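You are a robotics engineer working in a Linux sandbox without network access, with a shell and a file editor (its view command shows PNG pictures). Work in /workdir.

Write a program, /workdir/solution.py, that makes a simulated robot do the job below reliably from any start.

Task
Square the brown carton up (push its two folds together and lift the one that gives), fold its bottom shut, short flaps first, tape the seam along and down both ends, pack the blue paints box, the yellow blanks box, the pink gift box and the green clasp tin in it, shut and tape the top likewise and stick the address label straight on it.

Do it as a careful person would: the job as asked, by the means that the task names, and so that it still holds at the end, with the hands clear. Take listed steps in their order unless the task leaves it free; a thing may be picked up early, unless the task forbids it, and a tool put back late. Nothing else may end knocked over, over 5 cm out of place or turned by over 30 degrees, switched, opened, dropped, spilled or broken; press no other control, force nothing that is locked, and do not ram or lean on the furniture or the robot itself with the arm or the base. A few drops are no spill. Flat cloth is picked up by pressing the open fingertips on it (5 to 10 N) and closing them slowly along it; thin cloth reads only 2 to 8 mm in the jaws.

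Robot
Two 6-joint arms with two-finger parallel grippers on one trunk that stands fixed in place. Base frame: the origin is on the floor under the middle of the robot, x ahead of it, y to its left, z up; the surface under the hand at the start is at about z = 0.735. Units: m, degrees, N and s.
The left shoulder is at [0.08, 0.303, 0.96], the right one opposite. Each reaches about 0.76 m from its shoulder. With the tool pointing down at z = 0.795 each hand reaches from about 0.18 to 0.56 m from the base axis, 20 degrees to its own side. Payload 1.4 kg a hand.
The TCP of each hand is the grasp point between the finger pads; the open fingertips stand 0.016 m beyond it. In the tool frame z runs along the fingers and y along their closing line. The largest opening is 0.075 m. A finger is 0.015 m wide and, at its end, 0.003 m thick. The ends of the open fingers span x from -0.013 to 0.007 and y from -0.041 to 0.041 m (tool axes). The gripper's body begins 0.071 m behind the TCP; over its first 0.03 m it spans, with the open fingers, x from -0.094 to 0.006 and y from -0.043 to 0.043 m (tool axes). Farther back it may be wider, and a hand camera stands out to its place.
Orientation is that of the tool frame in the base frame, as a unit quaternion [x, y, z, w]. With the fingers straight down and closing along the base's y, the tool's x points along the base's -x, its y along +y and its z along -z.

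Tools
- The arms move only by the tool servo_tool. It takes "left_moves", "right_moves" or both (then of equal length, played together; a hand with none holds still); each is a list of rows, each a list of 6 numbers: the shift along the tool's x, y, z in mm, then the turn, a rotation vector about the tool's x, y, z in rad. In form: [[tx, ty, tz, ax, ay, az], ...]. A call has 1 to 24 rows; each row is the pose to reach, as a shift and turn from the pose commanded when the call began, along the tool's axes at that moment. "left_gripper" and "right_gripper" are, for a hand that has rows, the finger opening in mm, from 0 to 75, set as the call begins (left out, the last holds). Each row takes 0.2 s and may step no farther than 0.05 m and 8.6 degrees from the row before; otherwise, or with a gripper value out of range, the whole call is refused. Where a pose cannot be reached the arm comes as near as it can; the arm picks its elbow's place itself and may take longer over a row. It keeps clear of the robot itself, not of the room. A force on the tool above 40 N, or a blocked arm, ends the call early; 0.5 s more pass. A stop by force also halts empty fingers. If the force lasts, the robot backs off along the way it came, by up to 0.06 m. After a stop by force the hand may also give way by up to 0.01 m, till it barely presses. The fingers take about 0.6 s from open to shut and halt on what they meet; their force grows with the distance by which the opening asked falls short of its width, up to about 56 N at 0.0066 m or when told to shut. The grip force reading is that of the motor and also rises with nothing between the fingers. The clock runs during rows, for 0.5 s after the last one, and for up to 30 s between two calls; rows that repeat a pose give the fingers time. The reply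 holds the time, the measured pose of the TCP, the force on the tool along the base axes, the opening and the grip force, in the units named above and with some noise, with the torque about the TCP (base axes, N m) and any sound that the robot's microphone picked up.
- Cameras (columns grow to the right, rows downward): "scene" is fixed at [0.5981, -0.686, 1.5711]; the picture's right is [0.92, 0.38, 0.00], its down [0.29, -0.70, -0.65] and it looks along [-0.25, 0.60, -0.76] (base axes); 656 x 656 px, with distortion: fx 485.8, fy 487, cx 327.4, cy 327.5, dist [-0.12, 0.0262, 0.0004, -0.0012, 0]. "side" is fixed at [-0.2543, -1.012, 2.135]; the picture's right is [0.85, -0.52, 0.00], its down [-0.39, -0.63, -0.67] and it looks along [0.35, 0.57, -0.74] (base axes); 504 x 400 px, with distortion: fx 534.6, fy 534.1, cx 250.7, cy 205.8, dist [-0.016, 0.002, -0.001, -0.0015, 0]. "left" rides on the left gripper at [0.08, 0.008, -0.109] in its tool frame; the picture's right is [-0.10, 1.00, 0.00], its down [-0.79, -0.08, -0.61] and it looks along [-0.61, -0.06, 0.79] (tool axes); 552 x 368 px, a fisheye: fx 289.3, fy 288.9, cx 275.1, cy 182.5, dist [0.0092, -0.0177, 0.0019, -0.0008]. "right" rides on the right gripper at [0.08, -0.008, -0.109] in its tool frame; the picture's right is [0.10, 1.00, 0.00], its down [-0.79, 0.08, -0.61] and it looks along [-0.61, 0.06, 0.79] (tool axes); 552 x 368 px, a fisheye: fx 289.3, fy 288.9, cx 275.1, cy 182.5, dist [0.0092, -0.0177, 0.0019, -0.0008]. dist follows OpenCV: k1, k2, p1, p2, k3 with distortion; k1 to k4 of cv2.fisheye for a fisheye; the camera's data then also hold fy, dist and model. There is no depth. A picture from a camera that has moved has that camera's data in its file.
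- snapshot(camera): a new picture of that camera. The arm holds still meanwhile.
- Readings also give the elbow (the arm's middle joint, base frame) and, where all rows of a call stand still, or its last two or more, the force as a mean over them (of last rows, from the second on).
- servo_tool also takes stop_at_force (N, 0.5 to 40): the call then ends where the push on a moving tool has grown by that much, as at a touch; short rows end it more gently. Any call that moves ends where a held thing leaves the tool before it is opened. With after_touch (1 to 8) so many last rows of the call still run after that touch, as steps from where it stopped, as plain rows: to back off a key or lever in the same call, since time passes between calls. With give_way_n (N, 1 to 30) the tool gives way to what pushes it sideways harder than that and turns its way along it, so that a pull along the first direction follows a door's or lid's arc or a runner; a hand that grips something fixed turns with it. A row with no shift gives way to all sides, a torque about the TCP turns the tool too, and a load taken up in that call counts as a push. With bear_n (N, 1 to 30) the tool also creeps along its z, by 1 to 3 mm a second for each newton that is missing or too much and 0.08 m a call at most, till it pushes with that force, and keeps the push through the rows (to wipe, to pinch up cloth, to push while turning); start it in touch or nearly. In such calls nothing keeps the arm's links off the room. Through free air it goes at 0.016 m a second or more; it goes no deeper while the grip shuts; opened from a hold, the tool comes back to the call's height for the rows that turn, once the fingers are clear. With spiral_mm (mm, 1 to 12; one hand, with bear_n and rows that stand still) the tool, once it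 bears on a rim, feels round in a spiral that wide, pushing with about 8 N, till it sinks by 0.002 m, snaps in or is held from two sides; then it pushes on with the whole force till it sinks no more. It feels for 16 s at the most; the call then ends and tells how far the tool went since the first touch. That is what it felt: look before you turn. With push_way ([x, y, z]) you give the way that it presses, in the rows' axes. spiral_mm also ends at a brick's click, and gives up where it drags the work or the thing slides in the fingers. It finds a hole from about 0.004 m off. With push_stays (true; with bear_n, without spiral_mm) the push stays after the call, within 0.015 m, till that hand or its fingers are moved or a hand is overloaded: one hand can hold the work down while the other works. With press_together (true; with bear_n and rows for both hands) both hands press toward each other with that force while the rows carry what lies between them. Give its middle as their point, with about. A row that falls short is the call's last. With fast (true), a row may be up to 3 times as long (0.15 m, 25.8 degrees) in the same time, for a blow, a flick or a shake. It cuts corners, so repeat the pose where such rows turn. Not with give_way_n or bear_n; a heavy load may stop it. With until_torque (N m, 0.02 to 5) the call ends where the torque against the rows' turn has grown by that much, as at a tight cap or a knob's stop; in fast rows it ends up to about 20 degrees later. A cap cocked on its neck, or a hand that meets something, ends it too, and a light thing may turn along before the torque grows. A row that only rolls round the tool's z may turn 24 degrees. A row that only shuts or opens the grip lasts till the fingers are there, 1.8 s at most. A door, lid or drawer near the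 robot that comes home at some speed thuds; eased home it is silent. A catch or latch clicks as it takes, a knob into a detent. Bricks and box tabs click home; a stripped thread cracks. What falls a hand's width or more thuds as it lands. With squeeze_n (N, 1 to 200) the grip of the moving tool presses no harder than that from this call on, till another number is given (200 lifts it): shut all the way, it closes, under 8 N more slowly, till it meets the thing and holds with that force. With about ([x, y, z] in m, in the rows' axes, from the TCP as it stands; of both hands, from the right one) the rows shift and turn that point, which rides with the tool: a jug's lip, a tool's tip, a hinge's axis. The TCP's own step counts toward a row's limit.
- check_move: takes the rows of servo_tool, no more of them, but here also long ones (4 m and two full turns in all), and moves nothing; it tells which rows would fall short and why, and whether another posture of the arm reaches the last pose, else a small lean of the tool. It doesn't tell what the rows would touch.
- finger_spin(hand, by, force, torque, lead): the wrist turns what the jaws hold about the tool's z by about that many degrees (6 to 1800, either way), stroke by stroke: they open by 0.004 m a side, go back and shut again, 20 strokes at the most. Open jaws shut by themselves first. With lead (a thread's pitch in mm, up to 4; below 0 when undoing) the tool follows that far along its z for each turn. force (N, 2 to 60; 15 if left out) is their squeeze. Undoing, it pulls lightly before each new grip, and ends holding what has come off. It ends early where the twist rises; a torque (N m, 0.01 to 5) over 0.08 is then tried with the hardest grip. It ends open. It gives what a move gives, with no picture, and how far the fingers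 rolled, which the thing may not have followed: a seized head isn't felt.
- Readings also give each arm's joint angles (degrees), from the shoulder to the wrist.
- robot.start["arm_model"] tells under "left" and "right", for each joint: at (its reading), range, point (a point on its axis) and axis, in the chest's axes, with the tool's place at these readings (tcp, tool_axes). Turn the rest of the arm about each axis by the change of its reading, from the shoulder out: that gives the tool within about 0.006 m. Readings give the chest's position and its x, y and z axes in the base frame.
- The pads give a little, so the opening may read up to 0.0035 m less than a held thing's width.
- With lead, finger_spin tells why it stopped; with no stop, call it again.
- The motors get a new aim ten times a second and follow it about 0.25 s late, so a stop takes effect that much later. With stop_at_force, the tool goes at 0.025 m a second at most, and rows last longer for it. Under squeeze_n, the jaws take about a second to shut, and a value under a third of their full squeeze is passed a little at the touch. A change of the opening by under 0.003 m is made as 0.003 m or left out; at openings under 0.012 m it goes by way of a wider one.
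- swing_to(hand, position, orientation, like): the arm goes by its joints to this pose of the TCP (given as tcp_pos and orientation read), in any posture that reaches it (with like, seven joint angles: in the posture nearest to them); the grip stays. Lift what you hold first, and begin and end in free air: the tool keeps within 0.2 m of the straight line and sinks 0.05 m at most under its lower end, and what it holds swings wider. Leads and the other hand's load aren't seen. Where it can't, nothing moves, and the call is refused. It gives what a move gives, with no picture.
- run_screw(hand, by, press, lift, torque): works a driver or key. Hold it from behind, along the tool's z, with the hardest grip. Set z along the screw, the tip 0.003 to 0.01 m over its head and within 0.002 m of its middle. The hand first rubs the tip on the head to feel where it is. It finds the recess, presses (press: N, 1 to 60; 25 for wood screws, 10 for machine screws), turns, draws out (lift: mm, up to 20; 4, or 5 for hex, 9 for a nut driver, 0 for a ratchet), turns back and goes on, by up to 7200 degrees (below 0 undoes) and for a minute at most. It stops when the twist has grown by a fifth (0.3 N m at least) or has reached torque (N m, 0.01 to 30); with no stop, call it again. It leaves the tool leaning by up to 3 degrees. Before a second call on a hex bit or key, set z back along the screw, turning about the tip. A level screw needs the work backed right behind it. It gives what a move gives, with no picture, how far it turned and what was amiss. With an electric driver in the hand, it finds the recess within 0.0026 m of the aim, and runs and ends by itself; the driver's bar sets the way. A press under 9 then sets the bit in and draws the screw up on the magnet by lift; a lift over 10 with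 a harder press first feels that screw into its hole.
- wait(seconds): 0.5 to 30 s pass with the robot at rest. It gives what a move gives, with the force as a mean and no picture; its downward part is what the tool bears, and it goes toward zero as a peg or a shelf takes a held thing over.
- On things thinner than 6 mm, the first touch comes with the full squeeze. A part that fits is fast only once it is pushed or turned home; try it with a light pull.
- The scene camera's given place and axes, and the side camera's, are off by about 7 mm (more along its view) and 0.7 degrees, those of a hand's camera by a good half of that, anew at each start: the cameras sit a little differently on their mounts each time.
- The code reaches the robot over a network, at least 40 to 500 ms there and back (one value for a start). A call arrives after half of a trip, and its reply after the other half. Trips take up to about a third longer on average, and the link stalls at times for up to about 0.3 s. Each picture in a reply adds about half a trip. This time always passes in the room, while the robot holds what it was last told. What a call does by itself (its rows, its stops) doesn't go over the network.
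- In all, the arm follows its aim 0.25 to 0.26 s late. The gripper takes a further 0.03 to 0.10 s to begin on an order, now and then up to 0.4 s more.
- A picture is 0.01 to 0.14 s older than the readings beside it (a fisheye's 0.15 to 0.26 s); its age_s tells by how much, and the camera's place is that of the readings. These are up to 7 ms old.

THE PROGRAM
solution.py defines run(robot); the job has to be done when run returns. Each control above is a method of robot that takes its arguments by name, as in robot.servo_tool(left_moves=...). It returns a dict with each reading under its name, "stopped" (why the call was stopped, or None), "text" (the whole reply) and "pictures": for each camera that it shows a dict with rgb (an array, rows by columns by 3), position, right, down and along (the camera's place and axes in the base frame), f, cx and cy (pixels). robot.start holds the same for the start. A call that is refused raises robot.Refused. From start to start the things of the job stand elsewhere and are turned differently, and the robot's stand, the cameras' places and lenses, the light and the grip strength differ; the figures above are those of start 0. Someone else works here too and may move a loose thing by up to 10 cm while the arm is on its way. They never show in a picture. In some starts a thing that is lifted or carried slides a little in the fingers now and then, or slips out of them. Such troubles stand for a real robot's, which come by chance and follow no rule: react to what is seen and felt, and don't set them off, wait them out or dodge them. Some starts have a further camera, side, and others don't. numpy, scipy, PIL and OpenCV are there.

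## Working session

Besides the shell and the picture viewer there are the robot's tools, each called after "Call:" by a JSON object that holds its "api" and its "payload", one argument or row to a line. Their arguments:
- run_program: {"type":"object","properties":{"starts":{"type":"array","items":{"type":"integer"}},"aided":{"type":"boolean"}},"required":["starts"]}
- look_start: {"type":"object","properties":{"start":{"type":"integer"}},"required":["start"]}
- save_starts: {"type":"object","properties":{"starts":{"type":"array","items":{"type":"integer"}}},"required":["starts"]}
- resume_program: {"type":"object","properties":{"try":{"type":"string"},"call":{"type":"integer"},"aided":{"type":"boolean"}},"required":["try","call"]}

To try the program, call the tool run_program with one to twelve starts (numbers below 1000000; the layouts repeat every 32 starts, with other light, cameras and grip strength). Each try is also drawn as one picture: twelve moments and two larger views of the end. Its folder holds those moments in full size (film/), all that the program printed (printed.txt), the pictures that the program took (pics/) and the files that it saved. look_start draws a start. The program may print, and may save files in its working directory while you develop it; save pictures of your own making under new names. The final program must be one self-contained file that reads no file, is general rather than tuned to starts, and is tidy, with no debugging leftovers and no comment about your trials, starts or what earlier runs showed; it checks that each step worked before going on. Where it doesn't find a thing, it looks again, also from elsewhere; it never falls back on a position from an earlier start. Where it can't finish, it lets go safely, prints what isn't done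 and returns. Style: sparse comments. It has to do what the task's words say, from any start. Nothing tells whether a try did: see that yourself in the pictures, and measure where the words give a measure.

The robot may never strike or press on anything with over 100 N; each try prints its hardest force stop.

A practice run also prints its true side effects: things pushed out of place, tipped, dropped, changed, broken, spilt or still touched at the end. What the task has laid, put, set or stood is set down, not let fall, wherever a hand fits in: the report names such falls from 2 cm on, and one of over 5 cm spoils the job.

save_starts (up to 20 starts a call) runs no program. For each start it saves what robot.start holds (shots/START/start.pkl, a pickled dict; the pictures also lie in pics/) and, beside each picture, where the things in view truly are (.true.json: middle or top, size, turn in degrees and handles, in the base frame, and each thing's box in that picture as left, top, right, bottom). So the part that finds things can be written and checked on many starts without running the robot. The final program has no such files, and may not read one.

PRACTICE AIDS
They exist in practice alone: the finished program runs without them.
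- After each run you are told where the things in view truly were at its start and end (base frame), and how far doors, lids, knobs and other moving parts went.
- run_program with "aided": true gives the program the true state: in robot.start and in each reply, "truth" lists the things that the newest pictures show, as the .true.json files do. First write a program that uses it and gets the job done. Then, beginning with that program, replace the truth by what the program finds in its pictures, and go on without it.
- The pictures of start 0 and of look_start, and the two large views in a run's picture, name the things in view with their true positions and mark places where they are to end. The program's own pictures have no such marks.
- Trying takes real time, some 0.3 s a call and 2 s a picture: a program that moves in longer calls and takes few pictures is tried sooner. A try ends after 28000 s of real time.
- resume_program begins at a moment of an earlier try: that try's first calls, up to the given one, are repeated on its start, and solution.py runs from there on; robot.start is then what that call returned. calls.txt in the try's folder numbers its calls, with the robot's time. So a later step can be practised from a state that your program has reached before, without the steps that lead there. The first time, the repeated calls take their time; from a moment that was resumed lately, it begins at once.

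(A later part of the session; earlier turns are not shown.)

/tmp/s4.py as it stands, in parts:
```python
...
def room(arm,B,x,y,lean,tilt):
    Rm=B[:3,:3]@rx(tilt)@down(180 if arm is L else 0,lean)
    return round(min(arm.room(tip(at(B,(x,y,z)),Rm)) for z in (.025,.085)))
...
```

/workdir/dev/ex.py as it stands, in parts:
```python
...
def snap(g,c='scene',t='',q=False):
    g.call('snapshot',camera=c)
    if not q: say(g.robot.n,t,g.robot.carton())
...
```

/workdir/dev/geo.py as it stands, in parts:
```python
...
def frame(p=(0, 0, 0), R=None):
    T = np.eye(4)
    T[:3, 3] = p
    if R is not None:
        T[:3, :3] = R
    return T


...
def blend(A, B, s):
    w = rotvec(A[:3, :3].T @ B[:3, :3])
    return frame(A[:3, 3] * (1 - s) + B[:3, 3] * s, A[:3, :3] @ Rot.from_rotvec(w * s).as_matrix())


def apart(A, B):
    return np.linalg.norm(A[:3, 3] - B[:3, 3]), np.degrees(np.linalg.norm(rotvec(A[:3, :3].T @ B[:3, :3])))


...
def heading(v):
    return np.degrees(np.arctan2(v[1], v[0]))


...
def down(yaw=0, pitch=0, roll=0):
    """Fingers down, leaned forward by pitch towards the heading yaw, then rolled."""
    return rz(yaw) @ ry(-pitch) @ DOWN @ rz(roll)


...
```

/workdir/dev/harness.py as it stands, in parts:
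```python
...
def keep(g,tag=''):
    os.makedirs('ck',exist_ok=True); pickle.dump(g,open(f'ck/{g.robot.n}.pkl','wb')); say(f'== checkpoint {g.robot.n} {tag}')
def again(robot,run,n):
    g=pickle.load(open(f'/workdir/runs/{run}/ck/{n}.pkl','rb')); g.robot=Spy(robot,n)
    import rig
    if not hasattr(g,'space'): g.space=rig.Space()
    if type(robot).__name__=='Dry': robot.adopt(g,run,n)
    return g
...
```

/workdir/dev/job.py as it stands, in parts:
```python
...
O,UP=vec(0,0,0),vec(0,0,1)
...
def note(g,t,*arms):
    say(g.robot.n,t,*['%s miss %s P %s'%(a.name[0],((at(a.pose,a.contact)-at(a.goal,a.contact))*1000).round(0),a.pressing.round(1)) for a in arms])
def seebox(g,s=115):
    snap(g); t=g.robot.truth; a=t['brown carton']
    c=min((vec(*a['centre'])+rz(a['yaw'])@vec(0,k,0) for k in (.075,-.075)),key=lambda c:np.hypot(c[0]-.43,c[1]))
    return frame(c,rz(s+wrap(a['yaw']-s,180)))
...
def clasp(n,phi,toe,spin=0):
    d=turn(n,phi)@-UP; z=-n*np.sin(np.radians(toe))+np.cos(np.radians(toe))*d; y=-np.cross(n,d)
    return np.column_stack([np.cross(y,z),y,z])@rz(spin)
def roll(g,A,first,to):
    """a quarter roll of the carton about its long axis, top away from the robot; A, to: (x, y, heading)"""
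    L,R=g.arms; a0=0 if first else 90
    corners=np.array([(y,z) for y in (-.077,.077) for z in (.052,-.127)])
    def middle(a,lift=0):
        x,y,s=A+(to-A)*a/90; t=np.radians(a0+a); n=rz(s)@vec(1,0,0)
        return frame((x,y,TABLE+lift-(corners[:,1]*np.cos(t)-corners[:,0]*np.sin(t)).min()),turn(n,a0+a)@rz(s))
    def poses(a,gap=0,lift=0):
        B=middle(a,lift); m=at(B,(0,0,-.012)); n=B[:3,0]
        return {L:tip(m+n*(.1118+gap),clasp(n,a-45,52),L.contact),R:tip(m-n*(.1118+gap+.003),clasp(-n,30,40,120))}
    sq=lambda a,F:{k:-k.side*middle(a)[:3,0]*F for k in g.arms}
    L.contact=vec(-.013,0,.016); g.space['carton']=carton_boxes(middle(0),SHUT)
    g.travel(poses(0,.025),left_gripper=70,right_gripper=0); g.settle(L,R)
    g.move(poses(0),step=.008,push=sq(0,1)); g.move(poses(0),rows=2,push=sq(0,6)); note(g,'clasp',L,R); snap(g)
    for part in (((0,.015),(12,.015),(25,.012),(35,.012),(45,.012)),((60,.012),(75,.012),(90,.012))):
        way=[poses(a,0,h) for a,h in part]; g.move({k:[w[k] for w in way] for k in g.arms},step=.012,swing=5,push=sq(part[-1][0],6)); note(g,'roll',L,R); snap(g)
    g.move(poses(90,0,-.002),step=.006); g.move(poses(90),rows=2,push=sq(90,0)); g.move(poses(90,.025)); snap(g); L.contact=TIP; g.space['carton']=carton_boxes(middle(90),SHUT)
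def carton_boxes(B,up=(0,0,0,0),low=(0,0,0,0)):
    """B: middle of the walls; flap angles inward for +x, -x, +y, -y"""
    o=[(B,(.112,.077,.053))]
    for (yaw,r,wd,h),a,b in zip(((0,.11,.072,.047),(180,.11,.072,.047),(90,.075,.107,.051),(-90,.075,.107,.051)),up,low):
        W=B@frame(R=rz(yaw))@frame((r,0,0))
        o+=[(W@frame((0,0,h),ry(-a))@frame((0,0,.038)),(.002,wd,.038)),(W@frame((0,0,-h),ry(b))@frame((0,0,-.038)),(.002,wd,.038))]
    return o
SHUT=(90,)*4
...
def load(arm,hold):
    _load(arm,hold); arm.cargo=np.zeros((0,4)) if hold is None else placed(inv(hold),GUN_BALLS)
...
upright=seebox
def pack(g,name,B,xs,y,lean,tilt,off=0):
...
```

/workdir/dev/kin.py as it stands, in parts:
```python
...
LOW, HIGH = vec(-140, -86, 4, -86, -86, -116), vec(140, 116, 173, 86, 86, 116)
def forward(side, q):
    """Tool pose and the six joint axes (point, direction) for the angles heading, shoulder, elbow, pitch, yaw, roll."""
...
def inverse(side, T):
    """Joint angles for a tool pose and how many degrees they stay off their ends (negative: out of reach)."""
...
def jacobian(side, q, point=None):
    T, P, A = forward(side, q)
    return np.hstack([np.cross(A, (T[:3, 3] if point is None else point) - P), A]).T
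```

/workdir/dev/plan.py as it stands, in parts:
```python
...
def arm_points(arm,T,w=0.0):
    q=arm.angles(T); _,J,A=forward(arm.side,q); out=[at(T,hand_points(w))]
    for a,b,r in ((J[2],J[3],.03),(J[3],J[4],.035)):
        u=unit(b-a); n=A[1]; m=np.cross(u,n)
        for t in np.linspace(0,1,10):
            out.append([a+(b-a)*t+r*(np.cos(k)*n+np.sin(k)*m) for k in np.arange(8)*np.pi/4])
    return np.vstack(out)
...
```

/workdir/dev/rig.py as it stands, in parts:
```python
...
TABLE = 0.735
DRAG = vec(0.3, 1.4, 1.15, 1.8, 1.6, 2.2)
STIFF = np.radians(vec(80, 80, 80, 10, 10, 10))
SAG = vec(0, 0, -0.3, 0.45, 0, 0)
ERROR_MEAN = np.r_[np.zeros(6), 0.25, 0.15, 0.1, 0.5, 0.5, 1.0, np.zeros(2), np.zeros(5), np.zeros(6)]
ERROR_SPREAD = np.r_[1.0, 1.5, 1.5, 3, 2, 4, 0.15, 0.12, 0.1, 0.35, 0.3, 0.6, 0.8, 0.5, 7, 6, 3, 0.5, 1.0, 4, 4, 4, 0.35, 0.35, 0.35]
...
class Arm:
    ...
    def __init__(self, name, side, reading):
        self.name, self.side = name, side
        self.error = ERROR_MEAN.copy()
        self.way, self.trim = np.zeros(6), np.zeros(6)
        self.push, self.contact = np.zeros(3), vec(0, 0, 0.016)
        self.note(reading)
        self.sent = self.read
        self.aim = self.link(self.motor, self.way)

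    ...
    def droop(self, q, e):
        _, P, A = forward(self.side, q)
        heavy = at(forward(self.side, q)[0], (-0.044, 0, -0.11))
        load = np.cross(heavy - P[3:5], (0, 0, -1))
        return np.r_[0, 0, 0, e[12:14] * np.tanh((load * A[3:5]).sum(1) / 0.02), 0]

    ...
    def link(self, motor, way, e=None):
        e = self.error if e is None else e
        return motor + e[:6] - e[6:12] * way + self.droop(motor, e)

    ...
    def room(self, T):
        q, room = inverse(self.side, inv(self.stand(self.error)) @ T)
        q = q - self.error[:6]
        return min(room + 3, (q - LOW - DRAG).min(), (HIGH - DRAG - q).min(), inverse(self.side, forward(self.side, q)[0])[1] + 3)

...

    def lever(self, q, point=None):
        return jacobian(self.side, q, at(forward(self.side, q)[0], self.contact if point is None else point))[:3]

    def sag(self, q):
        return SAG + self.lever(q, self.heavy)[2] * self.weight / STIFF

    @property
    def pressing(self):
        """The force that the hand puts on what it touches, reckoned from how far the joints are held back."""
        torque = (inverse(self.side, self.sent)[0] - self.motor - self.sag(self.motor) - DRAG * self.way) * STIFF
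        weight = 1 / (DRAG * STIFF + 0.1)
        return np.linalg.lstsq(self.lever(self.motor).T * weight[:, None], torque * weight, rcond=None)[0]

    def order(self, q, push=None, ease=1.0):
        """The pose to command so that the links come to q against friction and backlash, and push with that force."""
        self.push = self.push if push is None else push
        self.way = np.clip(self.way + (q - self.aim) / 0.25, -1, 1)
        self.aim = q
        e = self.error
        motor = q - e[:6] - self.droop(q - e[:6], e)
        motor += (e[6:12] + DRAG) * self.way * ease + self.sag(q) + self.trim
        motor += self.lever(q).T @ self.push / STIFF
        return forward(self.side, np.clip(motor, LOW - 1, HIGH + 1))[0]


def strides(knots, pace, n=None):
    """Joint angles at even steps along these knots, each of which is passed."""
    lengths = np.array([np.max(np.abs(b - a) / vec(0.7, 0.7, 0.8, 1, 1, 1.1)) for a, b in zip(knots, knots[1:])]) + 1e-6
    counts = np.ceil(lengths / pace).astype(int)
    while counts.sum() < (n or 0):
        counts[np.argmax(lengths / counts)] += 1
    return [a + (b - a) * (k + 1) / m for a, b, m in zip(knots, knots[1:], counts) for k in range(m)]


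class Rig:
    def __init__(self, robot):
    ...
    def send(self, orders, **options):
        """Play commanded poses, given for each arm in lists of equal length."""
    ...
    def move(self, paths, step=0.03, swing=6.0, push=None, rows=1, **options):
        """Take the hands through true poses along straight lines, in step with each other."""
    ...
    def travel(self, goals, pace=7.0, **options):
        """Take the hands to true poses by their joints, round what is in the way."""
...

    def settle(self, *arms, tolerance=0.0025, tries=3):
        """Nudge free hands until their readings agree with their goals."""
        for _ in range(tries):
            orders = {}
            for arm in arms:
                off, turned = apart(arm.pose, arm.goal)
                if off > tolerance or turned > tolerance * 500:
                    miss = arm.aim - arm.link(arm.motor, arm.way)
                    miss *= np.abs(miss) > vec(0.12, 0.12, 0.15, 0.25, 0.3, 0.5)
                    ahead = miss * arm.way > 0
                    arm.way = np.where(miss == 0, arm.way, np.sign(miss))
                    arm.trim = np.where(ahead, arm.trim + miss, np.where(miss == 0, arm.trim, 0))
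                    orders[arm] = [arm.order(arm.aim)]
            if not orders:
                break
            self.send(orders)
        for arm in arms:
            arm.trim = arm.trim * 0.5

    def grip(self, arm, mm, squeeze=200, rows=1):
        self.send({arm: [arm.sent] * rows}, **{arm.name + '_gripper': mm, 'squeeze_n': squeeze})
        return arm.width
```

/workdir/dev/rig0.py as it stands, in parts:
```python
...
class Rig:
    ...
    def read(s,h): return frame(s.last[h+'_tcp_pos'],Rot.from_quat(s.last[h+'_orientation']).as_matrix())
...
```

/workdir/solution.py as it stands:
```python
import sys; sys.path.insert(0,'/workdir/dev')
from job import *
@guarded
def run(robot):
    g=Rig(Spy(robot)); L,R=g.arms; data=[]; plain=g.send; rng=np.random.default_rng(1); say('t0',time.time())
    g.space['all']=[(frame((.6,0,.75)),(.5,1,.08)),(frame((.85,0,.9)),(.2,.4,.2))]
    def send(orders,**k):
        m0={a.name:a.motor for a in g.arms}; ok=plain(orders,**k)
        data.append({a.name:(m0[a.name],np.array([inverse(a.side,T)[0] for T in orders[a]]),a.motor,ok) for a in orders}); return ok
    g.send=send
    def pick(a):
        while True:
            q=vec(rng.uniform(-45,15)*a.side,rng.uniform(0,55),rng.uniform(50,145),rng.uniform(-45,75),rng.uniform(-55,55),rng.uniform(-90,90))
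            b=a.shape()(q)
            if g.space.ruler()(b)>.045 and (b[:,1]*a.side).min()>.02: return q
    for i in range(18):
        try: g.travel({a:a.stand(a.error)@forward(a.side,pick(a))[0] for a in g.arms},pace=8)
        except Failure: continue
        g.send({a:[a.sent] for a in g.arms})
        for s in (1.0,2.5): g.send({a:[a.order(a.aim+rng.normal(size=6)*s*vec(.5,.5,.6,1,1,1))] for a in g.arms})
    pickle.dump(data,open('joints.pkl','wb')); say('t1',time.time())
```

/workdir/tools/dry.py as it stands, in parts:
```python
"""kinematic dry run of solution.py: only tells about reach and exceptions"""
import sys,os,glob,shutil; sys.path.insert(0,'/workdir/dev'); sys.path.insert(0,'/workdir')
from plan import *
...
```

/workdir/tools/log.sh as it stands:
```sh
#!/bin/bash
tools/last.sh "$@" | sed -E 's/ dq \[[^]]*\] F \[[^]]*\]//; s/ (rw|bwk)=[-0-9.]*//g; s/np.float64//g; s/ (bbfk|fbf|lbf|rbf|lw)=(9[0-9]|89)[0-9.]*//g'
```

```bash
cd /workdir && cat > /tmp/w/j3.py <<'E'
import sys; sys.path.insert(0,'/workdir/dev')
from rig import *
import pickle
from scipy.optimize import least_squares
np.set_printoptions(precision=2,suppress=True,linewidth=200)
def grav(side,q):
    T,P,A=forward(side,q); z=vec(0,0,-1)
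    ms=[((P[1]+P[2])/2,1.3,1),((P[2]+P[3])/2,1.0,2),((P[3]+P[4])/2,.4,3),(at(T,(-.044,0,-.10)),.8,5)]
    return np.array([sum(np.cross(p-P[j],z*m*9.81)@A[j] for p,m,k in ms if k>=j) for j in range(6)])
S=[]
for s in (10,13,23):
    d=pickle.load(open(f'runs/049_start{s}/joints.pkl','rb'))
    for name,side in (('left',1),('right',-1)):
        E=[e[name] for e in d if name in e]
        for a,b in zip(E,E[1:]):
            if b[3] and a[3]:
                c=np.vstack([a[1][-1],b[1]]); S.append((c,b[0],b[2],np.array([grav(side,q) for q in c]),side,s))
print(len(S))
N=max(len(x[0]) for x in S); dt=.05
# pad in front so that all end together
C=np.array([np.vstack([np.repeat(x[0][:1],N-len(x[0]),0),x[0]]) for x in S]); G=np.array([np.vstack([np.repeat(x[3][:1],N-len(x[0]),0),x[3]]) for x in S])
M0=np.array([x[1] for x in S]); M1=np.array([x[2] for x in S]); n=np.array([len(x[0])-1 for x in S])
def sim(p):
    f0,f1,b0,b1,tau=p.reshape(5,6); m=M0.copy()
    for t in np.arange(0,(N-1)*.2+.35,dt):
        u=min((t+dt)/.2,N-1-1e-9); i=int(u); c=C[:,i]+(C[:,i+1]-C[:,i])*(u-i); g=G[:,i]
        e=c-m-b0-b1*g; f=f0+f1*np.abs(g); m=m+np.sign(e)*np.maximum(np.abs(e)-f,0)*(1-np.exp(-dt/np.abs(tau)))
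    return m
p0=np.r_[.35,.2,.3,.6,.75,.77, 0,.15,.15,.45,.5,0, 0,0,-.15,-.1,0,0, 0,0,0,0,-.9,0, .05,.05,.05,.15,.15,.15]
r=least_squares(lambda p:np.r_[(sim(p)-M1).ravel(),(p-p0)*.3],p0,loss='soft_l1',f_scale=.3,diff_step=None,x_scale=.1,max_nfev=15)
print(r.x.reshape(5,6)); res=sim(r.x)-M1
for k,m in (('travel',n>3),('small',n<=3)): print(k,res[m].std(0))
tipe=np.array([np.linalg.norm(forward(x[4],x[2]+e)[0][:3,3]-forward(x[4],x[2])[0][:3,3]) for x,e in zip(S,res)])*1000
print(np.percentile(tipe[n>3],[50,75,90,99]),np.percentile(tipe[n<=3],[50,75,90,99]))
for j in (2,3):
    m=np.where(n>3)[0]; o=m[np.argsort(M1[m,j])]
    print(j,[(int(M1[i,j]),round(res[i,j],1)) for i in o if S[i][4]==1 and S[i][5]==10]); print(j,[(int(M1[i,j]),round(res[i,j],1)) for i in o if S[i][4]==1 and S[i][5]==13])
E
python3 /tmp/w/j3.py | sed 's/np.float64//g'
```

```text
426
[[ 0.4   0.34  0.05  0.81  0.8   0.81]
 [ 0.    0.15  0.22  0.33  1.02  0.  ]
 [-0.04  0.06  0.1  -0.06  0.09 -0.02]
 [ 0.   -0.03 -0.06  0.05 -0.46  0.  ]
 [ 0.03  0.03  0.03  0.17  0.19  0.18]]
travel [0.14 0.26 0.37 0.4  0.29 0.32]
small [0.14 0.2  0.29 0.3  0.21 0.24]
[2.35 3.39 4.84 7.61] [1.85 2.79 3.93 7.66]
2 [(51, (0.2)), (52, (-0.9)), (55, (0.3)), (58, (0.1)), (61, (0.3)), (67, (0.2)), (69, (0.1)), (75, (0.1)), (76, (0.0)), (79, (0.5)), (85, (-0.2)), (85, (0.1)), (107, (-0.5)), (109, (0.1)), (110, (0.2)), (111, (-0.2)), (122, (0.3))]
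2 [(51, (0.1)), (52, (-0.4)), (55, (0.2)), (57, (0.3)), (61, (-0.3)), (67, (-0.5)), (69, (0.2)), (74, (0.4)), (77, (-0.5)), (80, (0.1)), (84, (0.4)), (84, (0.8)), (107, (-0.5)), (109, (-0.2)), (111, (-0.1)), (111, (-0.3)), (122, (0.1))]
3 [(-43, (-0.1)), (-34, (-0.5)), (-16, (-0.3)), (-12, (1.2)), (-1, (1.0)), (2, (-0.3)), (5, (-0.2)), (21, (0.3)), (42, (-0.1)), (45, (0.0)), (47, (-0.4)), (51, (-0.7)), (53, (-0.1)), (60, (-0.1)), (62, (-0.5)), (72, (-0.2)), (72, (-0.1))]
3 [(-43, (-0.3)), (-34, (-0.3)), (-16, (0.1)), (-11, (0.0)), (0, (0.3)), (2, (-0.2)), (5, (-0.5)), (21, (0.2)), (42, (0.2)), (45, (-0.1)), (46, (-0.1)), (51, (-0.5)), (53, (0.2)), (60, (-0.2)), (62, (-0.5)), (71, (-0.1)), (72, (0.1))]
```

```bash
cd /workdir && for r in 019 020 025; do echo "### $r"; cat runs/${r}_start10/solution.py; done
```

```text
### 019
import sys; sys.path.insert(0,'/workdir/dev')
from ex import *
@guarded
def run(robot):
    g=fresh(robot); L,R=g.arms; O=vec(0,0,0)
    G=frame((0.446,-0.252,0.764),rz(2)); P=frame((0.55,-0.40,0.764),rz(-82))
    take_gun(g,G,GN); g.move({R:up(P@GN,.07)}); lay_gun(g,P,GN); snap(g); tr(g,'red tape gun')
    C=cpose(g)@frame((0,-.075,0)); D=frame((0.42,-0.03,TABLE))
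    H={L:tip((0,.13,.009),rx(-15)@down(0)),R:tip((0,-.13,.0125),rx(15)@down(0))}
    g.travel({a:up(C@T,.06) for a,T in H.items()},left_gripper=0,right_gripper=0)
    g.move({a:C@T for a,T in H.items()},step=.015); g.move({a:C@T for a,T in H.items()},push={L:vec(0,0,-4),R:vec(0,0,-4)},rows=2)
    k=unit(D[:3,3]-C[:3,3])*1.5
    g.move({a:D@T for a,T in H.items()},push={L:vec(0,0,-4)+k,R:vec(0,0,-4)+k},step=.015); rep(g,'drag',L,R)
    g.move({a:up(D@T,.04) for a,T in H.items()},push={L:O,R:O},step=.02); snap(g); keep(g)
    C=cpose(g)@frame((0,-.075,0))
    def ends(gap,zr=0,zl=0): return {L:C@tip((0,.185+gap,.004+zl),rx(-38)@down(0),(-.003,-.003,.016)),R:C@tip((0,-.185-gap,.0087+zr),rx(38)@down(0),(-.003,.007,.016))}
    g.move(ends(.015,.03,.03),right_gripper=8); g.move(ends(.015),step=.01); rep(g,'down',L,R)
    f=lambda F,z:{L:C[:3,:3]@vec(0,-F,-2),R:C[:3,:3]@vec(0,F,z)}
    g.move(ends(.015),push=f(0,-2),rows=2); g.move(ends(0),push=f(5,-2),step=.005); rep(g,'touch',L,R); snap(g,'right'); keep(g)
    for F,z in ((14,0),(18,.012),(22,.02),(26,.025)):
        g.move(ends(0,z),push=f(F,0.5),rows=3); rep(g,F,L,R); snap(g)
        if g.robot.truth['brown carton back wall']['now']<170: break
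    keep(g)
### 020
import sys; sys.path.insert(0,'/workdir/dev')
from ex import *
@guarded
def run(robot):
    g=again(robot,'019_start10',27); L,R=g.arms; O=vec(0,0,0)
    C=frame((0.423,-0.02,TABLE),rz(-1)); EDGE=vec(-.003,.007,.016); R.contact=EDGE
    def fold(a): return vec(0,-.035-.15*np.cos(np.radians(a)),.0035+.15*np.sin(np.radians(a)))
    def go(a,left,aim=.185,k=1):
        c=fold(a); tq=k*min(.1+.016*a,.9); d=unit(vec(0,aim,0)-c); t=vec(0,np.sin(np.radians(a)),np.cos(np.radians(a))); F=d*np.clip(tq/.15/max(d@t,.05),0,14)
        T=C@tip(c,rx(np.interp(a,(60,140),(38,15)))@down(0,np.interp(a,(20,90),(0,15))),EDGE)
        g.move({L:left,R:T},push={R:C[:3,:3]@F,L:vec(0,-F[1]*(left is TL),-2*(left is TL))},step=.015)
    TL=C@tip((0,.185,.004),rx(-38)@down(0),(-.003,-.003,.016))
    for a in (25,45,65,85,100): go(a,TL); rep(g,a,R); snap(g) if a in (45,100) else 0
    keep(g)
    go(110,TL,aim=.12); TL2=shifted(TL,(0,.10,.12)); go(112,TL2,aim=.09); rep(g,112,R); snap(g)
    for a in (125,140): go(a,TL2,aim=.11); rep(g,a,R); snap(g)
    keep(g)
    go(120,TL2,aim=.1,k=.4); go(95,TL2,aim=.03,k=0); g.move({R:shifted(R.goal,(0,-.04,.03))}); snap(g); keep(g)
### 025
import sys; sys.path.insert(0,'/workdir/dev')
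from ex import *
@guarded
def run(robot):
    g=again(robot,'023_start10',53); L,R=g.arms; O=vec(0,0,0)
    C=frame((0.411,0.043,TABLE),rz(-3))
    def pinch(a,phi=15): return ry(a)@rz(phi)@down(0,90,-90)
    D=frame((0.45,-0.02,TABLE),rz(-158))
    g.move({R:[C@frame((-.085,.02,.27),pinch(35)),frame((.36,-.02,1.03),rz(-25)@pinch(65))]},step=.025)
    g.move({R:[frame((.37,-.08,1.02),rz(-80)@pinch(90)),D@frame((.075,0.02,.26),pinch(100))]},step=.025)
    g.move({R:D@frame((.075,0.02,.222),pinch(95))},step=.01)
    g.grip(R,40,rows=3); g.move({R:D@frame((.078,.02,.28),pinch(105))}); snap(g); keep(g)
    B=tbox(g); say(B[:3,3],heading(B[:3,0]))
    def short(a,r=.06,lean=25,gap=.004): return {L:on_flap(hinge(B,'+x'),a,r,.025,lean,0,1,gap),R:on_flap(hinge(B,'-x'),a,r,.025,lean,10,-1,gap)}
    P=short(0,gap=.025)
    g.move({R:frame((.40,-.17,1.02),down(22,20))},right_gripper=0); g.travel({L:up(P[L],.04),R:up(P[R],.03)},left_gripper=0); g.move(P); snap(g)
    for aa in ((0,15,30,45),(60,75,90),(105,120,135)):
        Q=[short(a,np.interp(a,(45,135),(.06,.05))) for a in aa]; g.move({a:[q[a] for q in Q] for a in g.arms},step=.01); rep(g,aa[-1],L,R); snap(g)
    keep(g)
    Q=[short(90,.05),short(80,.04,gap=.07)]; g.move({a:[q[a] for q in Q] for a in g.arms},step=.015); snap(g); keep(g)
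```

```bash
cd /workdir && for r in 023 029 031 039 045 047; do echo "### $r"; cat runs/${r}_start10/solution.py; done
```

```text
### 023
import sys; sys.path.insert(0,'/workdir/dev')
from ex import *
@guarded
def run(robot):
    g=again(robot,'020_start10',45); L,R=g.arms; O=vec(0,0,0); TIP=vec(-.003,0,.016); L.contact=R.contact=TIP
    C=frame((0.411,0.043,TABLE),rz(-3))
    def pinch(a,phi=15): return ry(a)@rz(phi)@down(0,90,-90)
    T=C@frame((-.095,0.02,.153),pinch(25))
    g.move({R:shifted(R.goal,(-.06,-.03,.05)),L:frame((.33,.40,.95),down(0))})
    g.travel({R:C@frame((-.17,-.10,.2),pinch(60,20))},right_gripper=65); g.travel({R:T@frame((0,0,-.06))}); g.move({R:T},step=.015); snap(g); snap(g,'right',q=1); rep(g,'in',R)
    g.move({R:up(T,.02)},rows=4,right_gripper=0); snap(g); tilt(g); rep(g,'pinch',R); keep(g)
    D=frame((0.46,-0.05,TABLE),rz(-145))
    for P in (C@frame((-.07,-.0,.22),pinch(40)),frame((.38,-.05,1.0),rz(-25)@pinch(65)),frame((.39,-.10,1.02),rz(-80)@pinch(90)),D@frame((.075,0.02,.26),pinch(100))):
        g.move({R:P},step=.02); snap(g); tilt(g)
    rep(g,'hang',R); keep(g)
    g.move({R:D@frame((.075,0.02,.22),pinch(95))},step=.01); snap(g); tilt(g); rep(g,'down',R)
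    g.grip(R,40,rows=3); g.move({R:R.goal@frame((0,0,-.06))}); snap(g); tilt(g); keep(g)
### 029
import sys; sys.path.insert(0,'/workdir/dev')
from ex import *
@guarded
def run(robot):
    g=again(robot,'025_start10',70); L,R=g.arms; O=vec(0,0,0)
    B=tbox(g); HS={L:hinge(B,'+x'),R:hinge(B,'-x')}
    def short(a,r=.06,lean=25,gap=.003): return {L:on_flap(HS[L],a,r,.025,lean,0,1,gap),R:on_flap(HS[R],a,r,.025,lean,5,-1,gap)}
    for a,l in ((150,8),(172,-10)):
        g.move(short(a,.058,l),step=.008,push={k:-4.5*normal(H,a) for k,H in HS.items()}); rep(g,a,L,R); snap(g)
    g.move(short(110,.05,15),step=.015,push={L:O,R:O}); g.move({a:a.within(T) for a,T in short(80,.03,25,gap=.085).items()}); snap(g); keep(g)
    B=tbox(g); HN,HF=hinge(B,'+y'),hinge(B,'-y')
    def long(a,gap=.003,h=0):
        r=np.interp(a,(45,90),(.055,.045))
        return {L:up(tip(arc(HF,a,r,0,gap),B[:3,:3]@rx(22)@down(180,50)),h),R:up(tip(arc(HN,a,r,0,gap),HN[:3,:3]@down(180,50)),h)}
    g.travel(long(0,.025,.05),right_gripper=70); g.move(long(0,.025)); snap(g)
    for a in (15,40,65,90):
        g.move(long(a),step=.008,push={L:-normal(HF,a)*a/22,R:-normal(HN,a)*a/22}); rep(g,a,L,R); snap(g)
    g.move(long(40,.02),push={L:O,R:O},step=.015); snap(g); keep(g)
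    B=tbox(g); hold=lambda h:B@tip((.055,0,.053+h),down(180,55))
    g.move({R:shifted(R.goal,(-.05,-.10,.04)),L:up(L.goal,.03)}); g.move({L:hold(.07)},left_gripper=72); g.move({L:hold(.035)},step=.01)
    g.move({L:hold(0)},push={L:vec(0,0,-10)},step=.008); rep(g,'hold',L); snap(g); keep(g)
### 031
import sys; sys.path.insert(0,'/workdir/dev')
from ex import *
@guarded
def run(robot):
    g=again(robot,'029_start10',77); L,R=g.arms; O=vec(0,0,0); Z=vec(0,0,1)
    B=tbox(g); H={R:hinge(B,'+y'),L:hinge(B,'-y')}; Y=B[:3,1]
    def near(a,gap=.002,r=.06): return tip(arc(H[R],a,r,.012,gap),H[R][:3,:3]@down(180,np.interp(a,(0,90),(70,45))))
    def far(a,w,r=.05,gap=.002): return tip(arc(H[L],a,r,.062,gap),B[:3,:3]@down(180,55),(-.003,w/2,.016))
    g.travel({L:up(far(0,0,gap=0),.06),R:up(near(0,.025),.05)},right_gripper=70,left_gripper=60); g.move({L:far(0,0,gap=0),R:near(0,.025)})
    g.move({R:near(0),L:L.goal},step=.008,left_gripper=0); snap(g); keep(g)
    for F in (4,6,8,10):
        g.move({R:near(18),L:L.goal},rows=2,push={R:-Y*F-Z,L:Y*F-Z*2}); rep(g,F,L,R); snap(g)
        closed=((L.pose-L.goal)[:3,3]-(R.pose-R.goal)[:3,3])@Y; say(closed)
        if closed>0.005: break
    for a in (40,65,90):
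        f=-normal(H[R],a)*3; g.move({R:near(a,r=.055),L:L.goal},step=.008,push={R:f,L:-Y*(f@Y)-Z}); rep(g,a,L,R); snap(g)
    g.move({R:R.goal,L:L.goal},rows=2,push={R:-Z*12,L:O},left_gripper=60); rep(g,'pin',L,R); snap(g); keep(g)
    L.contact=vec(-.003,.03,.016); g.move({L:far(0,.06,.06)},step=.01)
    for F in (4,6,8,10):
        g.move({R:R.goal,L:far(18,.06,.06)},rows=2,push={L:Y*F-Z,R:-Y*F*.7-Z*12}); rep(g,F,L,R); snap(g)
        closed=((L.pose-L.goal)[:3,3]-(R.pose-R.goal)[:3,3])@Y; say(closed)
        if closed>0.005: break
    for a,r in ((40,.055),(65,.05),(90,.045)):
        f=-normal(H[L],a)*3; g.move({R:R.goal,L:far(a,.06,r)},step=.008,push={L:f,R:-Y*(f@Y)*.5-Z*8}); rep(g,a,L,R); snap(g)
    L.contact=TIP; g.move({R:R.goal,L:L.goal},rows=2,push={L:-Z*10,R:O})
    g.move({R:shifted(R.goal,(-.02,-.10,.06))}); rep(g,'hold',L); snap(g); keep(g)
### 039
import sys; sys.path.insert(0,'/workdir/dev')
from ex import *
@guarded
def run(robot):
    g=again(robot,'031_start10',97); L,R=g.arms; O=vec(0,0,0); Z=vec(0,0,1)
    B=tbox(g); H={R:hinge(B,'+y'),L:hinge(B,'-y')}; Y=B[:3,1]
    def far(a,tw,w=0,gap=0,r=.05,lean=55): return tip(arc(H[L],a,r,.068,gap),B[:3,:3]@rx(-tw)@down(180,lean),(-.003,w/2,.016))
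    g.move({L:far(0,0)},rows=3,left_gripper=0)
    g.move({L:[far(b,b+3) for b in range(10,61,10)]+[far(48,48),far(35,35)]},step=.008,swing=5,push={L:-Z*1}); L.contact=vec(-.003,.025,.016)
    g.move({L:far(35,0,.05,.002,.057)},swing=5,left_gripper=50); snap(g); B=tbox(g); H[L]=hinge(B,'-y')
    for a,F in ((55,4),(72,6.5),(90,8.5)):
        g.move({L:far(a,0,.05,.002,.06)},step=.008,push={L:-normal(H[L],a)*F}); rep(g,a,L,R); snap(g)
    L.contact=TIP; B=tbox(g); say('L in box',at(inv(B),at(L.pose,TIP)))
    hold=lambda lean:tip(at(B,(.07,0,.053)),B[:3,:3]@down(180,lean))
    g.move({L:hold(55)},rows=3,push={L:-Z*12})
    g.move({R:R.goal,L:hold(50)},rows=3,push={L:-Z*16,R:O})
    g.move({R:shifted(R.goal,(-.02,-.10,.06))}); snap(g)
    g.move({L:hold(30)},rows=3,push={L:-Z*20}); rep(g,'hold',L); snap(g); keep(g); say('L in box',at(inv(tbox(g)),at(L.pose,TIP)))
    if g.robot.truth['brown carton front bottom flap']['now']<84: return
    G=frame((0.55,-0.40,0.764),rz(-82)); V=frame((-0.052,-0.021,-0.006),down(180))
    g.move({R:frame((.33,-.25,.95),down(0,20))})
    say(take_gun(g,G,V)); snap(g); keep(g)
    B=tbox(g); s=heading(B[:3,0]); X=B[:3,0]
    P=lambda x,z: at(B,(x,0,z))
    g.move({R:up(R.goal,.1)})
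    g.travel({R:gun_at(P(-.19,.06),s,120)@V}); snap(g); keep(g); tr(g,'red tape gun')
### 045
import sys; sys.path.insert(0,'/workdir/dev')
from job import *
@guarded
def run(robot):
    g=again(robot,'039_start10',123); L,R=g.arms
    B=seebox(g); say(B[:3,3])
    tape_pass(g,B,0,True); snap(g); keep(g)
    if g.robot.truth['brown carton front bottom flap']['now']<84: return
    G=frame((0.55,-0.40,0.764),rz(-82))
    g.move({R:gun_at(at(B,(-.2,0,.11)),119,115)@REVERSED})
    g.travel({R:up(G@REVERSED,.17)}); g.move({R:up(G@REVERSED,.07)}); lay_gun(g,G,REVERSED); tr(g,'red tape gun')
    g.move({R:frame((.33,-.25,.98),down(0,20))})
    B=seebox(g); keep(g)
    quarter(g,B,frame(B[:3,3],rz(40))); B=seebox(g,40); keep(g)
    quarter(g,B,frame(B[:3,3],rz(-55))); B=seebox(g); keep(g)
### 047
import sys; sys.path.insert(0,'/workdir/dev')
from job import *
@guarded
def run(robot):
    g=again(robot,'046_start10',201); L,R=g.arms; true_space(g)
    B=seebox(g); s=heading(B[:3,0]); g.space['carton']=carton_boxes(B,SHUT)
    tape_pass(g,B,0,False); snap(g); keep(g)
    G=frame((0.55,-0.40,0.764),rz(-82))
    g.travel({R:up(G@REVERSED,.07)}); lay_gun(g,G,REVERSED); g.space['gun']=gun_boxes(G)
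    g.move({L:L.goal},rows=2,push={L:O}); g.move({L:L.within(shifted(L.goal,B[:3,0]*.03+UP*.03))})
    B=seebox(g); keep(g); c=B[:3,3]
    roll(g,c,heading(B[:3,0]),True,vec(.45,0,0)); keep(g)
    roll(g,vec(.45,0,0),heading(B[:3,0]),False,vec(.45,0,0)); keep(g)
```

View /workdir/shots/10/pics/000_scene.png

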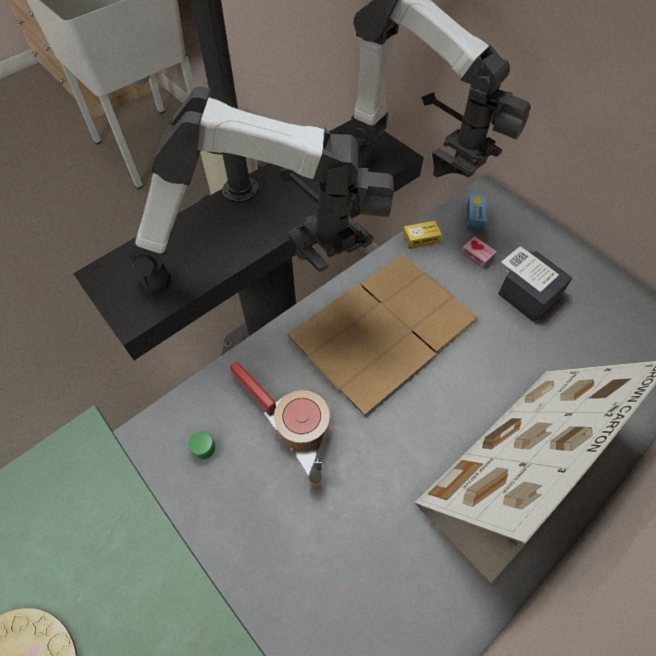

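```bash
cd /workdir && cp -r dev /tmp/w/dev_049 && python3 - <<'E'
s=open('dev/rig.py').read()
s=s.replace("""DRAG = vec(0.3, 1.4, 1.15, 1.8, 1.6, 2.2)
""","""DRAG, DRAG_PER_LOAD = vec(0.4, 0.34, 0.05, 0.8, 0.85, 0.8), vec(0.05, 0.15, 0.22, 0.33, 0.4, 0.3)
SAG, SAG_PER_LOAD = vec(0, 0.06, 0.1, -0.06, 0.09, 0), vec(0, -0.03, -0.06, 0.05, -0.46, 0)
""").replace("""SAG = vec(0, 0, -0.3, 0.45, 0, 0)
""","")
s=s.replace("(q - LOW - DRAG).min(), (HIGH - DRAG - q).min()","(q - LOW).min() - 1.5, (HIGH - q).min() - 1.5")
a=s.index("    def lever(self"); b=s.index("def strides")
s=s[:a]+'''    def lever(self, q, point=None):
        return jacobian(self.side, q, at(forward(self.side, q)[0], self.contact if point is None else point))[:3]

    def burden(self, q):
        """By how many degrees friction holds each joint back, and by how many its load does."""
        T, P, A = forward(self.side, q)
        middles = [(P[1] + P[2]) / 2, (P[2] + P[3]) / 2, (P[3] + P[4]) / 2, at(T, (-0.044, 0, -0.1))]
        own = sum(np.cross(p - P, (0, 0, -w)) * (np.arange(6) <= last)[:, None]
                  for p, w, last in zip(middles, (12.8, 9.8, 3.9, 7.8), (1, 2, 3, 5)))
        own = (own * A).sum(1)
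        carried = -self.lever(q, self.heavy)[2] * self.weight
        total = own + carried - self.push @ self.lever(q)
        return DRAG + DRAG_PER_LOAD * np.abs(total), SAG + SAG_PER_LOAD * own - carried / STIFF

    @property
    def pressing(self):
        """The force that the hand puts on what it touches, reckoned from how far the joints are held back."""
        drag, sag = self.burden(self.motor)
        torque = (inverse(self.side, self.sent)[0] - self.motor - sag - drag * self.way) * STIFF
        weight = 1 / (drag * STIFF + 0.15)
        return np.linalg.lstsq(self.lever(self.motor).T * weight[:, None], torque * weight, rcond=None)[0]

    def order(self, q, push=None, extra=0):
        """The pose to command so that the links come to q against friction and backlash, and push with that force."""
        self.push = self.push if push is None else push
        self.way = np.clip(self.way + (q - self.aim) / 0.25, -1, 1)
        self.aim = q
        e = self.error
        drag, sag = self.burden(q)
        motor = q - e[:6] - self.droop(q - e[:6], e) + (e[6:12] + drag) * self.way + sag + extra
        motor += self.lever(q).T @ self.push / STIFF
        return forward(self.side, np.clip(motor, LOW - 1, HIGH + 1))[0]


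'''+s[b:]
a=s.index("    def settle(self"); b=s.index("    def grip(self")
s=s[:a]+'''    def settle(self, *arms, tolerance=0.003):
        """Let free hands come to rest, and nudge them once if they stand off their goals."""
        self.send({arm: [arm.sent] for arm in arms})
        orders = {}
        for arm in arms:
            if apart(arm.pose, arm.goal)[0] > tolerance:
                miss = np.clip(arm.aim - arm.link(arm.motor, arm.way), -1.5, 1.5)
                miss *= np.abs(miss) > vec(0.2, 0.2, 0.25, 0.4, 0.5, 1)
                extra = np.where(miss * arm.way > 0, miss, 0)
                arm.way = np.where(miss == 0, arm.way, np.sign(miss))
                orders[arm] = [arm.order(arm.aim, extra=extra)] * 2
        if orders:
            self.send(orders)

'''+s[b:]
s=s.replace("self.way, self.trim = np.zeros(6), np.zeros(6)","self.way = np.zeros(6)")
open('dev/rig.py','w').write(s)
E
cat runs/048_start10/solution.py; tail -40 runs/048_start10/log.txt | cut -c1-200
```

```text
import sys; sys.path.insert(0,'/workdir/dev')
from job import *
@guarded
def run(robot):
    g=again(robot,'047_start10',221); L,R=g.arms
    G=frame((0.55,-0.40,0.764),rz(-82))
    g.travel({R:up(G@REVERSED,.07)}); lay_gun(g,G,REVERSED); g.space['gun']=gun_boxes(G)
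    B=seebox(g); g.move({L:L.goal},rows=2,push={L:O}); g.move({L:L.within(shifted(L.goal,B[:3,0]*.03+UP*.03))})
    keep(g); W=vec(.425,.01,112); M=vec(.44,0,112)
    roll(g,vec(*B[:2,3],heading(B[:3,0])),True,M); roll(g,M,False,W)
    g.travel({L:frame((.33,.33,.95),down(0)),R:frame((.33,-.28,.95),down(0))}); g.flipped=-1; B=upright(g); say(B[:3,3]); keep(g)
    for name,a in (('blue paints box',((-.035,-.057,-.062),.037,30,15)),('yellow blanks box',((-.04,-.061,-.068),-.037,30,-15)),('pink gift box',((0,.003,-.006),-.037,-4,-15,.02)),('green clasp tin',((.025,.028,.022),.028,10,6))):
        B=upright(g); g.space['carton']=carton_boxes(B,low=SHUT); pack(g,name,B,*a); keep(g)
        if 'pink' in name: g.travel({L:frame((.33,.33,.95),down(0))})
    g.travel({R:frame((.33,-.28,.95),down(0))}); snap(g); keep(g)
282 in l miss [4. 6. 4.] P [-0.1 -0.  -1. ]
283 down l miss [14.  4.  8.] P [-1.1 -0.3 -1. ]
284  C[0.52, 0.036, 0.787] y-67 t90 bbfk=90.3 bwk=88.6 fbf=90.2 lbf=91 lw=91.4 rbf=91.6 rw=91.4
285 set l miss [17.  3. 10.] P [-1.3 -0.6 -1.6]
288  C[0.52, 0.037, 0.787] y-67 t90 bbfk=90.3 bwk=88.6 fbf=90.2 lbf=91 lw=91.4 rbf=90 rw=91.4
288 blue paints box {'centre': [0.454, -0.053, 0.761], 'size': [0.095, 0.045, 0.038], 'yaw': -68.0, 'tilt': 0, 'foot_top_z': [0.742, 0.78], 'n': 288}
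   in box [-66.  21.  26.]
== checkpoint 288 
289  C[0.52, 0.037, 0.787] y-67 t90 bbfk=90.3 bwk=88.6 fbf=90.2 lw=91.4 rbf=90 rw=91.4
yellow blanks box width 0.05
298 lifted l miss [10. -3.  5.] P [-2.4  0.2  1. ]
303  C[0.52, 0.037, 0.787] y-67 t90 bbfk=90.3 bwk=88.6 lw=91.4 rbf=90 rw=91.4
307 in l miss [ 3. -3. 14.] P [ 1.5 -1.1 -3.5]
308 down l miss [15. -7. 17.] P [-1.  -0.2 -1.9]
309  C[0.548, 0.014, 0.787] y-73 t90 bbfk=90.2 bwk=88.6 fbf=90.2 lbf=90.6 lw=91.4 rbf=89.9 rw=91.4
310 set l miss [12. -3. 17.] P [ 0.2 -1.2 -3.2]
313  C[0.545, 0.015, 0.787] y-74 t90 bbfk=90.2 bwk=88.6 fbf=90.2 lbf=90.6 lw=91.4 rbf=89.9 rw=91.4
313 yellow blanks box {'centre': [0.527, -0.051, 0.759], 'size': [0.085, 0.05, 0.034], 'yaw': -75.0, 'tilt': 0, 'foot_top_z': [0.742, 0.776], 'n': 313}
   in box [-84. -47.  24.]
== checkpoint 313 
314  C[0.545, 0.015, 0.787] y-74 t90 bbfk=90.2 bwk=88.6 lw=91.4 rbf=89.9 rw=91.4
pink gift box width 0.0488
321 lifted l miss [6. 0. 6.] P [-1.7  0.3 -3.9]
326  C[0.545, 0.015, 0.787] y-74 t90 bbfk=90.2 bwk=88.6 fbf=90.2 lw=91.4 rw=91.4
330 in l miss [-1. -1. 17.] P [ 0.7  0.1 -4. ]
Traceback (most recent call last):
  File "/workdir/dev/harness.py", line 51, in run
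    try: f(robot)
         ~^^^^^^^
  File "solution.py", line 13, in run
    B=upright(g); g.space['carton']=carton_boxes(B,low=SHUT); pack(g,name,B,*a); keep(g)
                                                              ~~~~^^^^^^^^^^^^^
  File "/workdir/dev/job.py", line 115, in pack
    g.move({arm:way},step=.015); g.settle(arm); note(g,'in',arm); g.move({arm:P(xs[1],y,z+.01)},step=.012); note(g,'down',arm); snap(g)
                                                                  ~~~~~~^^^^^^^^^^^^^^^^^^^^^^^^^^^^^^^^^^
  File "/workdir/dev/rig.py", line 223, in move
    raise Failure(f'the {arm.name} hand cannot reach there')
rig.Failure: the left hand cannot reach there

real time 157
```

```bash
cd /workdir && python3 - <<'E'
s=open('dev/job.py').read()
a=s.index("def roll(g"); b=s.index("def carton_boxes")
s=s[:a]+'''def pivots(g,P,s,gap=0):
    n=rz(s)@vec(1,0,0)
    return {k:tip(P+k.side*n*(.1148+gap),clasp(k.side*n,-30*k.side,40,-120*k.side)) for k in g.arms}
def roll(g,F,first,to):
    """F: on the table under the far edge, x along it, y toward the robot. to: frame of that edge at the end"""
    L,R=g.arms; s=heading(F[:3,0]); s1=heading(to[:3,0])
    p,drag,over=(vec(0,.13,.128),.09,72) if first else (vec(0,.088,.07),.05,80)
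    sq=lambda s,f:{k:-k.side*(rz(s)@vec(1,0,0))*f for k in g.arms}
    P0=at(F,p); g.travel(pivots(g,P0,s,.022),left_gripper=0,right_gripper=0); g.settle(L,R)
    g.move(pivots(g,P0,s),step=.008,push=sq(s,1)); g.move(pivots(g,P0,s),rows=2,push=sq(s,5)); note(g,'clasp',L,R); snap(g)
    def go(points,s,**k):
        way=[pivots(g,P,s) for P in points]; g.move({k:[w[k] for w in way] for k in g.arms},push=sq(s,5),**k); note(g,'roll',L,R); snap(g)
    arc=lambda a:at(F,rx(a)@p+(0,drag*min(a/25,1),0))
    go([arc(a) for a in (8,16,25)],s,step=.012)
    go([arc(a)-UP*.002 for a in range(33,over+1,8)],s,step=.012)
    end=at(to,rx(90)@p); high=arc(over)[2]+.008
    go([vec(*end[:2],high)],s1,step=.015)
    go([end-UP*.003],s1,step=.007)
    g.move(pivots(g,end,s1),rows=2,push=sq(s1,0)); g.move(pivots(g,end,s1,.022)); snap(g)
def flip(g,B,W):
    s=heading(B[:3,0]); F=frame((*B[:2,3],TABLE),rz(s))@frame((0,-.077,0)); g.space['carton']=carton_boxes(B,SHUT)
    roll(g,F,True,W@frame((0,.14,0))); g.space['carton']=[(W@frame((0,.05,.077)),(.112,.09,.077))]
    roll(g,W@frame((0,-.039,0)),False,W@frame((0,.077,0))); g.space['carton']=carton_boxes(W@frame((0,0,.052)),low=SHUT)
'''+s[b:]
open('dev/job.py','w').write(s)
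E
cat > /tmp/w/r1.py <<'E'
import sys; sys.path.insert(0,'/workdir/dev')
from job import *
g=pickle.load(open('runs/048_start10/ck/232.pkl','rb'))
for s in (95,112,129):
  print('s',s)
  for z in (.07,.13,.18):
    print(z,[[int(k.room(T)) for k,T in pivots(g,vec(x,0.0,TABLE+z),s).items()] for x in (.26,.3,.35,.4,.45,.5,.55,.6)])
from plan import *
for k,T in pivots(g,vec(.43,0,.85),90).items(): 
    P=arm_points(k,T); print(np.sort(P[:,1]*k.side)[[0,5,10,30,60]],P[:,2].min())
E
python3 /tmp/w/r1.py
```

```text
s 95
0.07 [[-2, 5], [6, 14], [17, 26], [29, 38], [42, 46], [52, 45], [51, 45], [50, 45]]
0.13 [[4, 11], [11, 19], [22, 30], [33, 42], [45, 46], [52, 45], [51, 45], [50, 45]]
0.18 [[13, 19], [19, 26], [28, 36], [39, 47], [50, 46], [52, 45], [51, 45], [50, 36]]
s 112
0.07 [[-12, 25], [-6, 35], [3, 39], [13, 39], [24, 38], [36, 38], [49, 14], [57, -43]]
0.13 [[-1, 30], [1, 40], [9, 39], [18, 39], [28, 38], [40, 38], [52, 5], [57, -53]]
0.18 [[8, 36], [11, 40], [17, 39], [24, 39], [34, 38], [45, 33], [56, -8], [57, -67]]
s 129
0.07 [[-10, 36], [-3, 36], [0, 36], [7, 36], [16, 23], [27, -33], [38, -97], [40, -167]]
0.13 [[-10, 36], [4, 36], [7, 36], [13, 30], [21, 14], [30, -43], [38, -107], [40, -177]]
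0.18 [[-10, 36], [6, 36], [15, 31], [20, 21], [27, 0], [35, -58], [38, -122], [40, -192]]
[0.109 0.113 0.115 0.12  0.127] 0.8462569528554152
[0.109 0.113 0.115 0.12  0.127] 0.8462569528554152
```

```bash
cd /workdir && python3 - <<'E'
s=open('dev/job.py').read()
a=s.index("def roll(g"); b=s.index("def carton_boxes")
s=s[:a]+'''def roll(g,F,first,M,to):
    """F: on the table under the far edge, x along it, y toward the robot. M, to: frame of that edge midway and at the end"""
    L,R=g.arms; s,sm,s1=(heading(T[:3,0]) for T in (F,M,to))
    p,over=(vec(0,.13,.128),72) if first else (vec(0,.088,.07),80)
    sq=lambda s,f:{k:-k.side*(rz(s)@vec(1,0,0))*f for k in g.arms}
    P0=at(F,p); g.travel(pivots(g,P0,s,.022),left_gripper=0,right_gripper=0); g.settle(L,R); note(g,'near',L,R)
    g.move(pivots(g,P0,s),step=.008,push=sq(s,1)); g.move(pivots(g,P0,s),rows=2,push=sq(s,5)); note(g,'clasp',L,R); snap(g)
    def go(points,s,**k):
        way=[pivots(g,P,a) for P,a in zip(points,s)]; g.move({k:[w[k] for w in way] for k in g.arms},push=sq(s[-1],5),**k); note(g,'roll',L,R); snap(g)
    go([at(blend(F,M,u),rx(25*u)@p) for u in (.33,.67,1)],np.linspace(s,sm,4)[1:],step=.012)
    go([at(M,rx(a)@p)-UP*.002 for a in range(33,over+1,8)],[sm]*9,step=.012)
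    end=at(to,rx(90)@p); high=at(M,rx(over)@p)[2]+.008
    go([vec(*end[:2],high)],[s1],step=.015)
    go([end-UP*.003],[s1],step=.007)
    g.move(pivots(g,end,s1),rows=2,push=sq(s1,0)); g.move(pivots(g,end,s1,.022)); snap(g)
def flip(g,B,W):
    s=heading(B[:3,0]); F=frame((*B[:2,3],TABLE),rz(s))@frame((0,-.077,0)); g.space['carton']=carton_boxes(B,SHUT); V=frame(W[:3,3],rz(98))
    roll(g,F,True,V@frame((0,.02,0)),V@frame((0,.13,0))); g.space['carton']=[(V@frame((0,.04,.077)),(.112,.09,.077))]
    roll(g,V@frame((0,-.049,0)),False,V,W@frame((0,.077,0))); g.space['carton']=carton_boxes(W@frame((0,0,.052)),low=SHUT)
'''+s[b:]
open('dev/job.py','w').write(s)
E
cat > solution.py <<'E'
import sys; sys.path.insert(0,'/workdir/dev')
from job import *
@guarded
def run(robot):
    g=again(robot,'048_start10',232); L,R=g.arms
    B=seebox(g); W=frame((.425,.01,TABLE),rz(112)); flip(g,B,W)
    g.travel({L:frame((.33,.33,.95),down(0)),R:frame((.33,-.28,.95),down(0))}); B=upright(g); say(B[:3,3]); keep(g)
    for name,a in (('blue paints box',((-.035,-.057,-.058),.037,30,15)),('yellow blanks box',((-.04,-.061,-.063),-.037,30,-15)),('pink gift box',((0,.003,.0),-.037,-4,-15,.02)),('green clasp tin',((.025,.028,.022),.028,10,6))):
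        B=upright(g); g.space['carton']=carton_boxes(B,low=SHUT); pack(g,name,B,*a); keep(g)
        if 'pink' in name: g.travel({L:frame((.33,.33,.95),down(0))})
    g.travel({R:frame((.33,-.28,.95),down(0))}); snap(g); keep(g)
E
python3 tools/dry.py; tail -5 /tmp/dry/log.txt | cut -c1-200;  grep -c . /tmp/dry/log.txt
```

```text
EXC ); g.space['carton']=carton_boxes(B,low=SHUT); pack(g,name,B,*a); keep(g)
                                                              ~~~~^^^^^^^^^^^^^
  File "/workdir/dev/job.py", line 120, in pack
    g.move({arm:way},step=.015); g.settle(arm); note(g,'in',arm); g.move({arm:P(xs[1],y,z+.01)},step=.012); note(g,'down',arm); snap(g)
                                                                  ~~~~~~^^^^^^^^^^^^^^^^^^^^^^^^^^^^^^^^^^
  File "/workdir/dev/rig.py", line 232, in move
    raise Failure(f'the {arm.name} hand cannot reach there')
rig.Failure: the left hand cannot reach there

dry seconds 116.60000000000001
  File "/workdir/dev/rig.py", line 232, in move
    raise Failure(f'the {arm.name} hand cannot reach there')
rig.Failure: the left hand cannot reach there

real time 2
134
```

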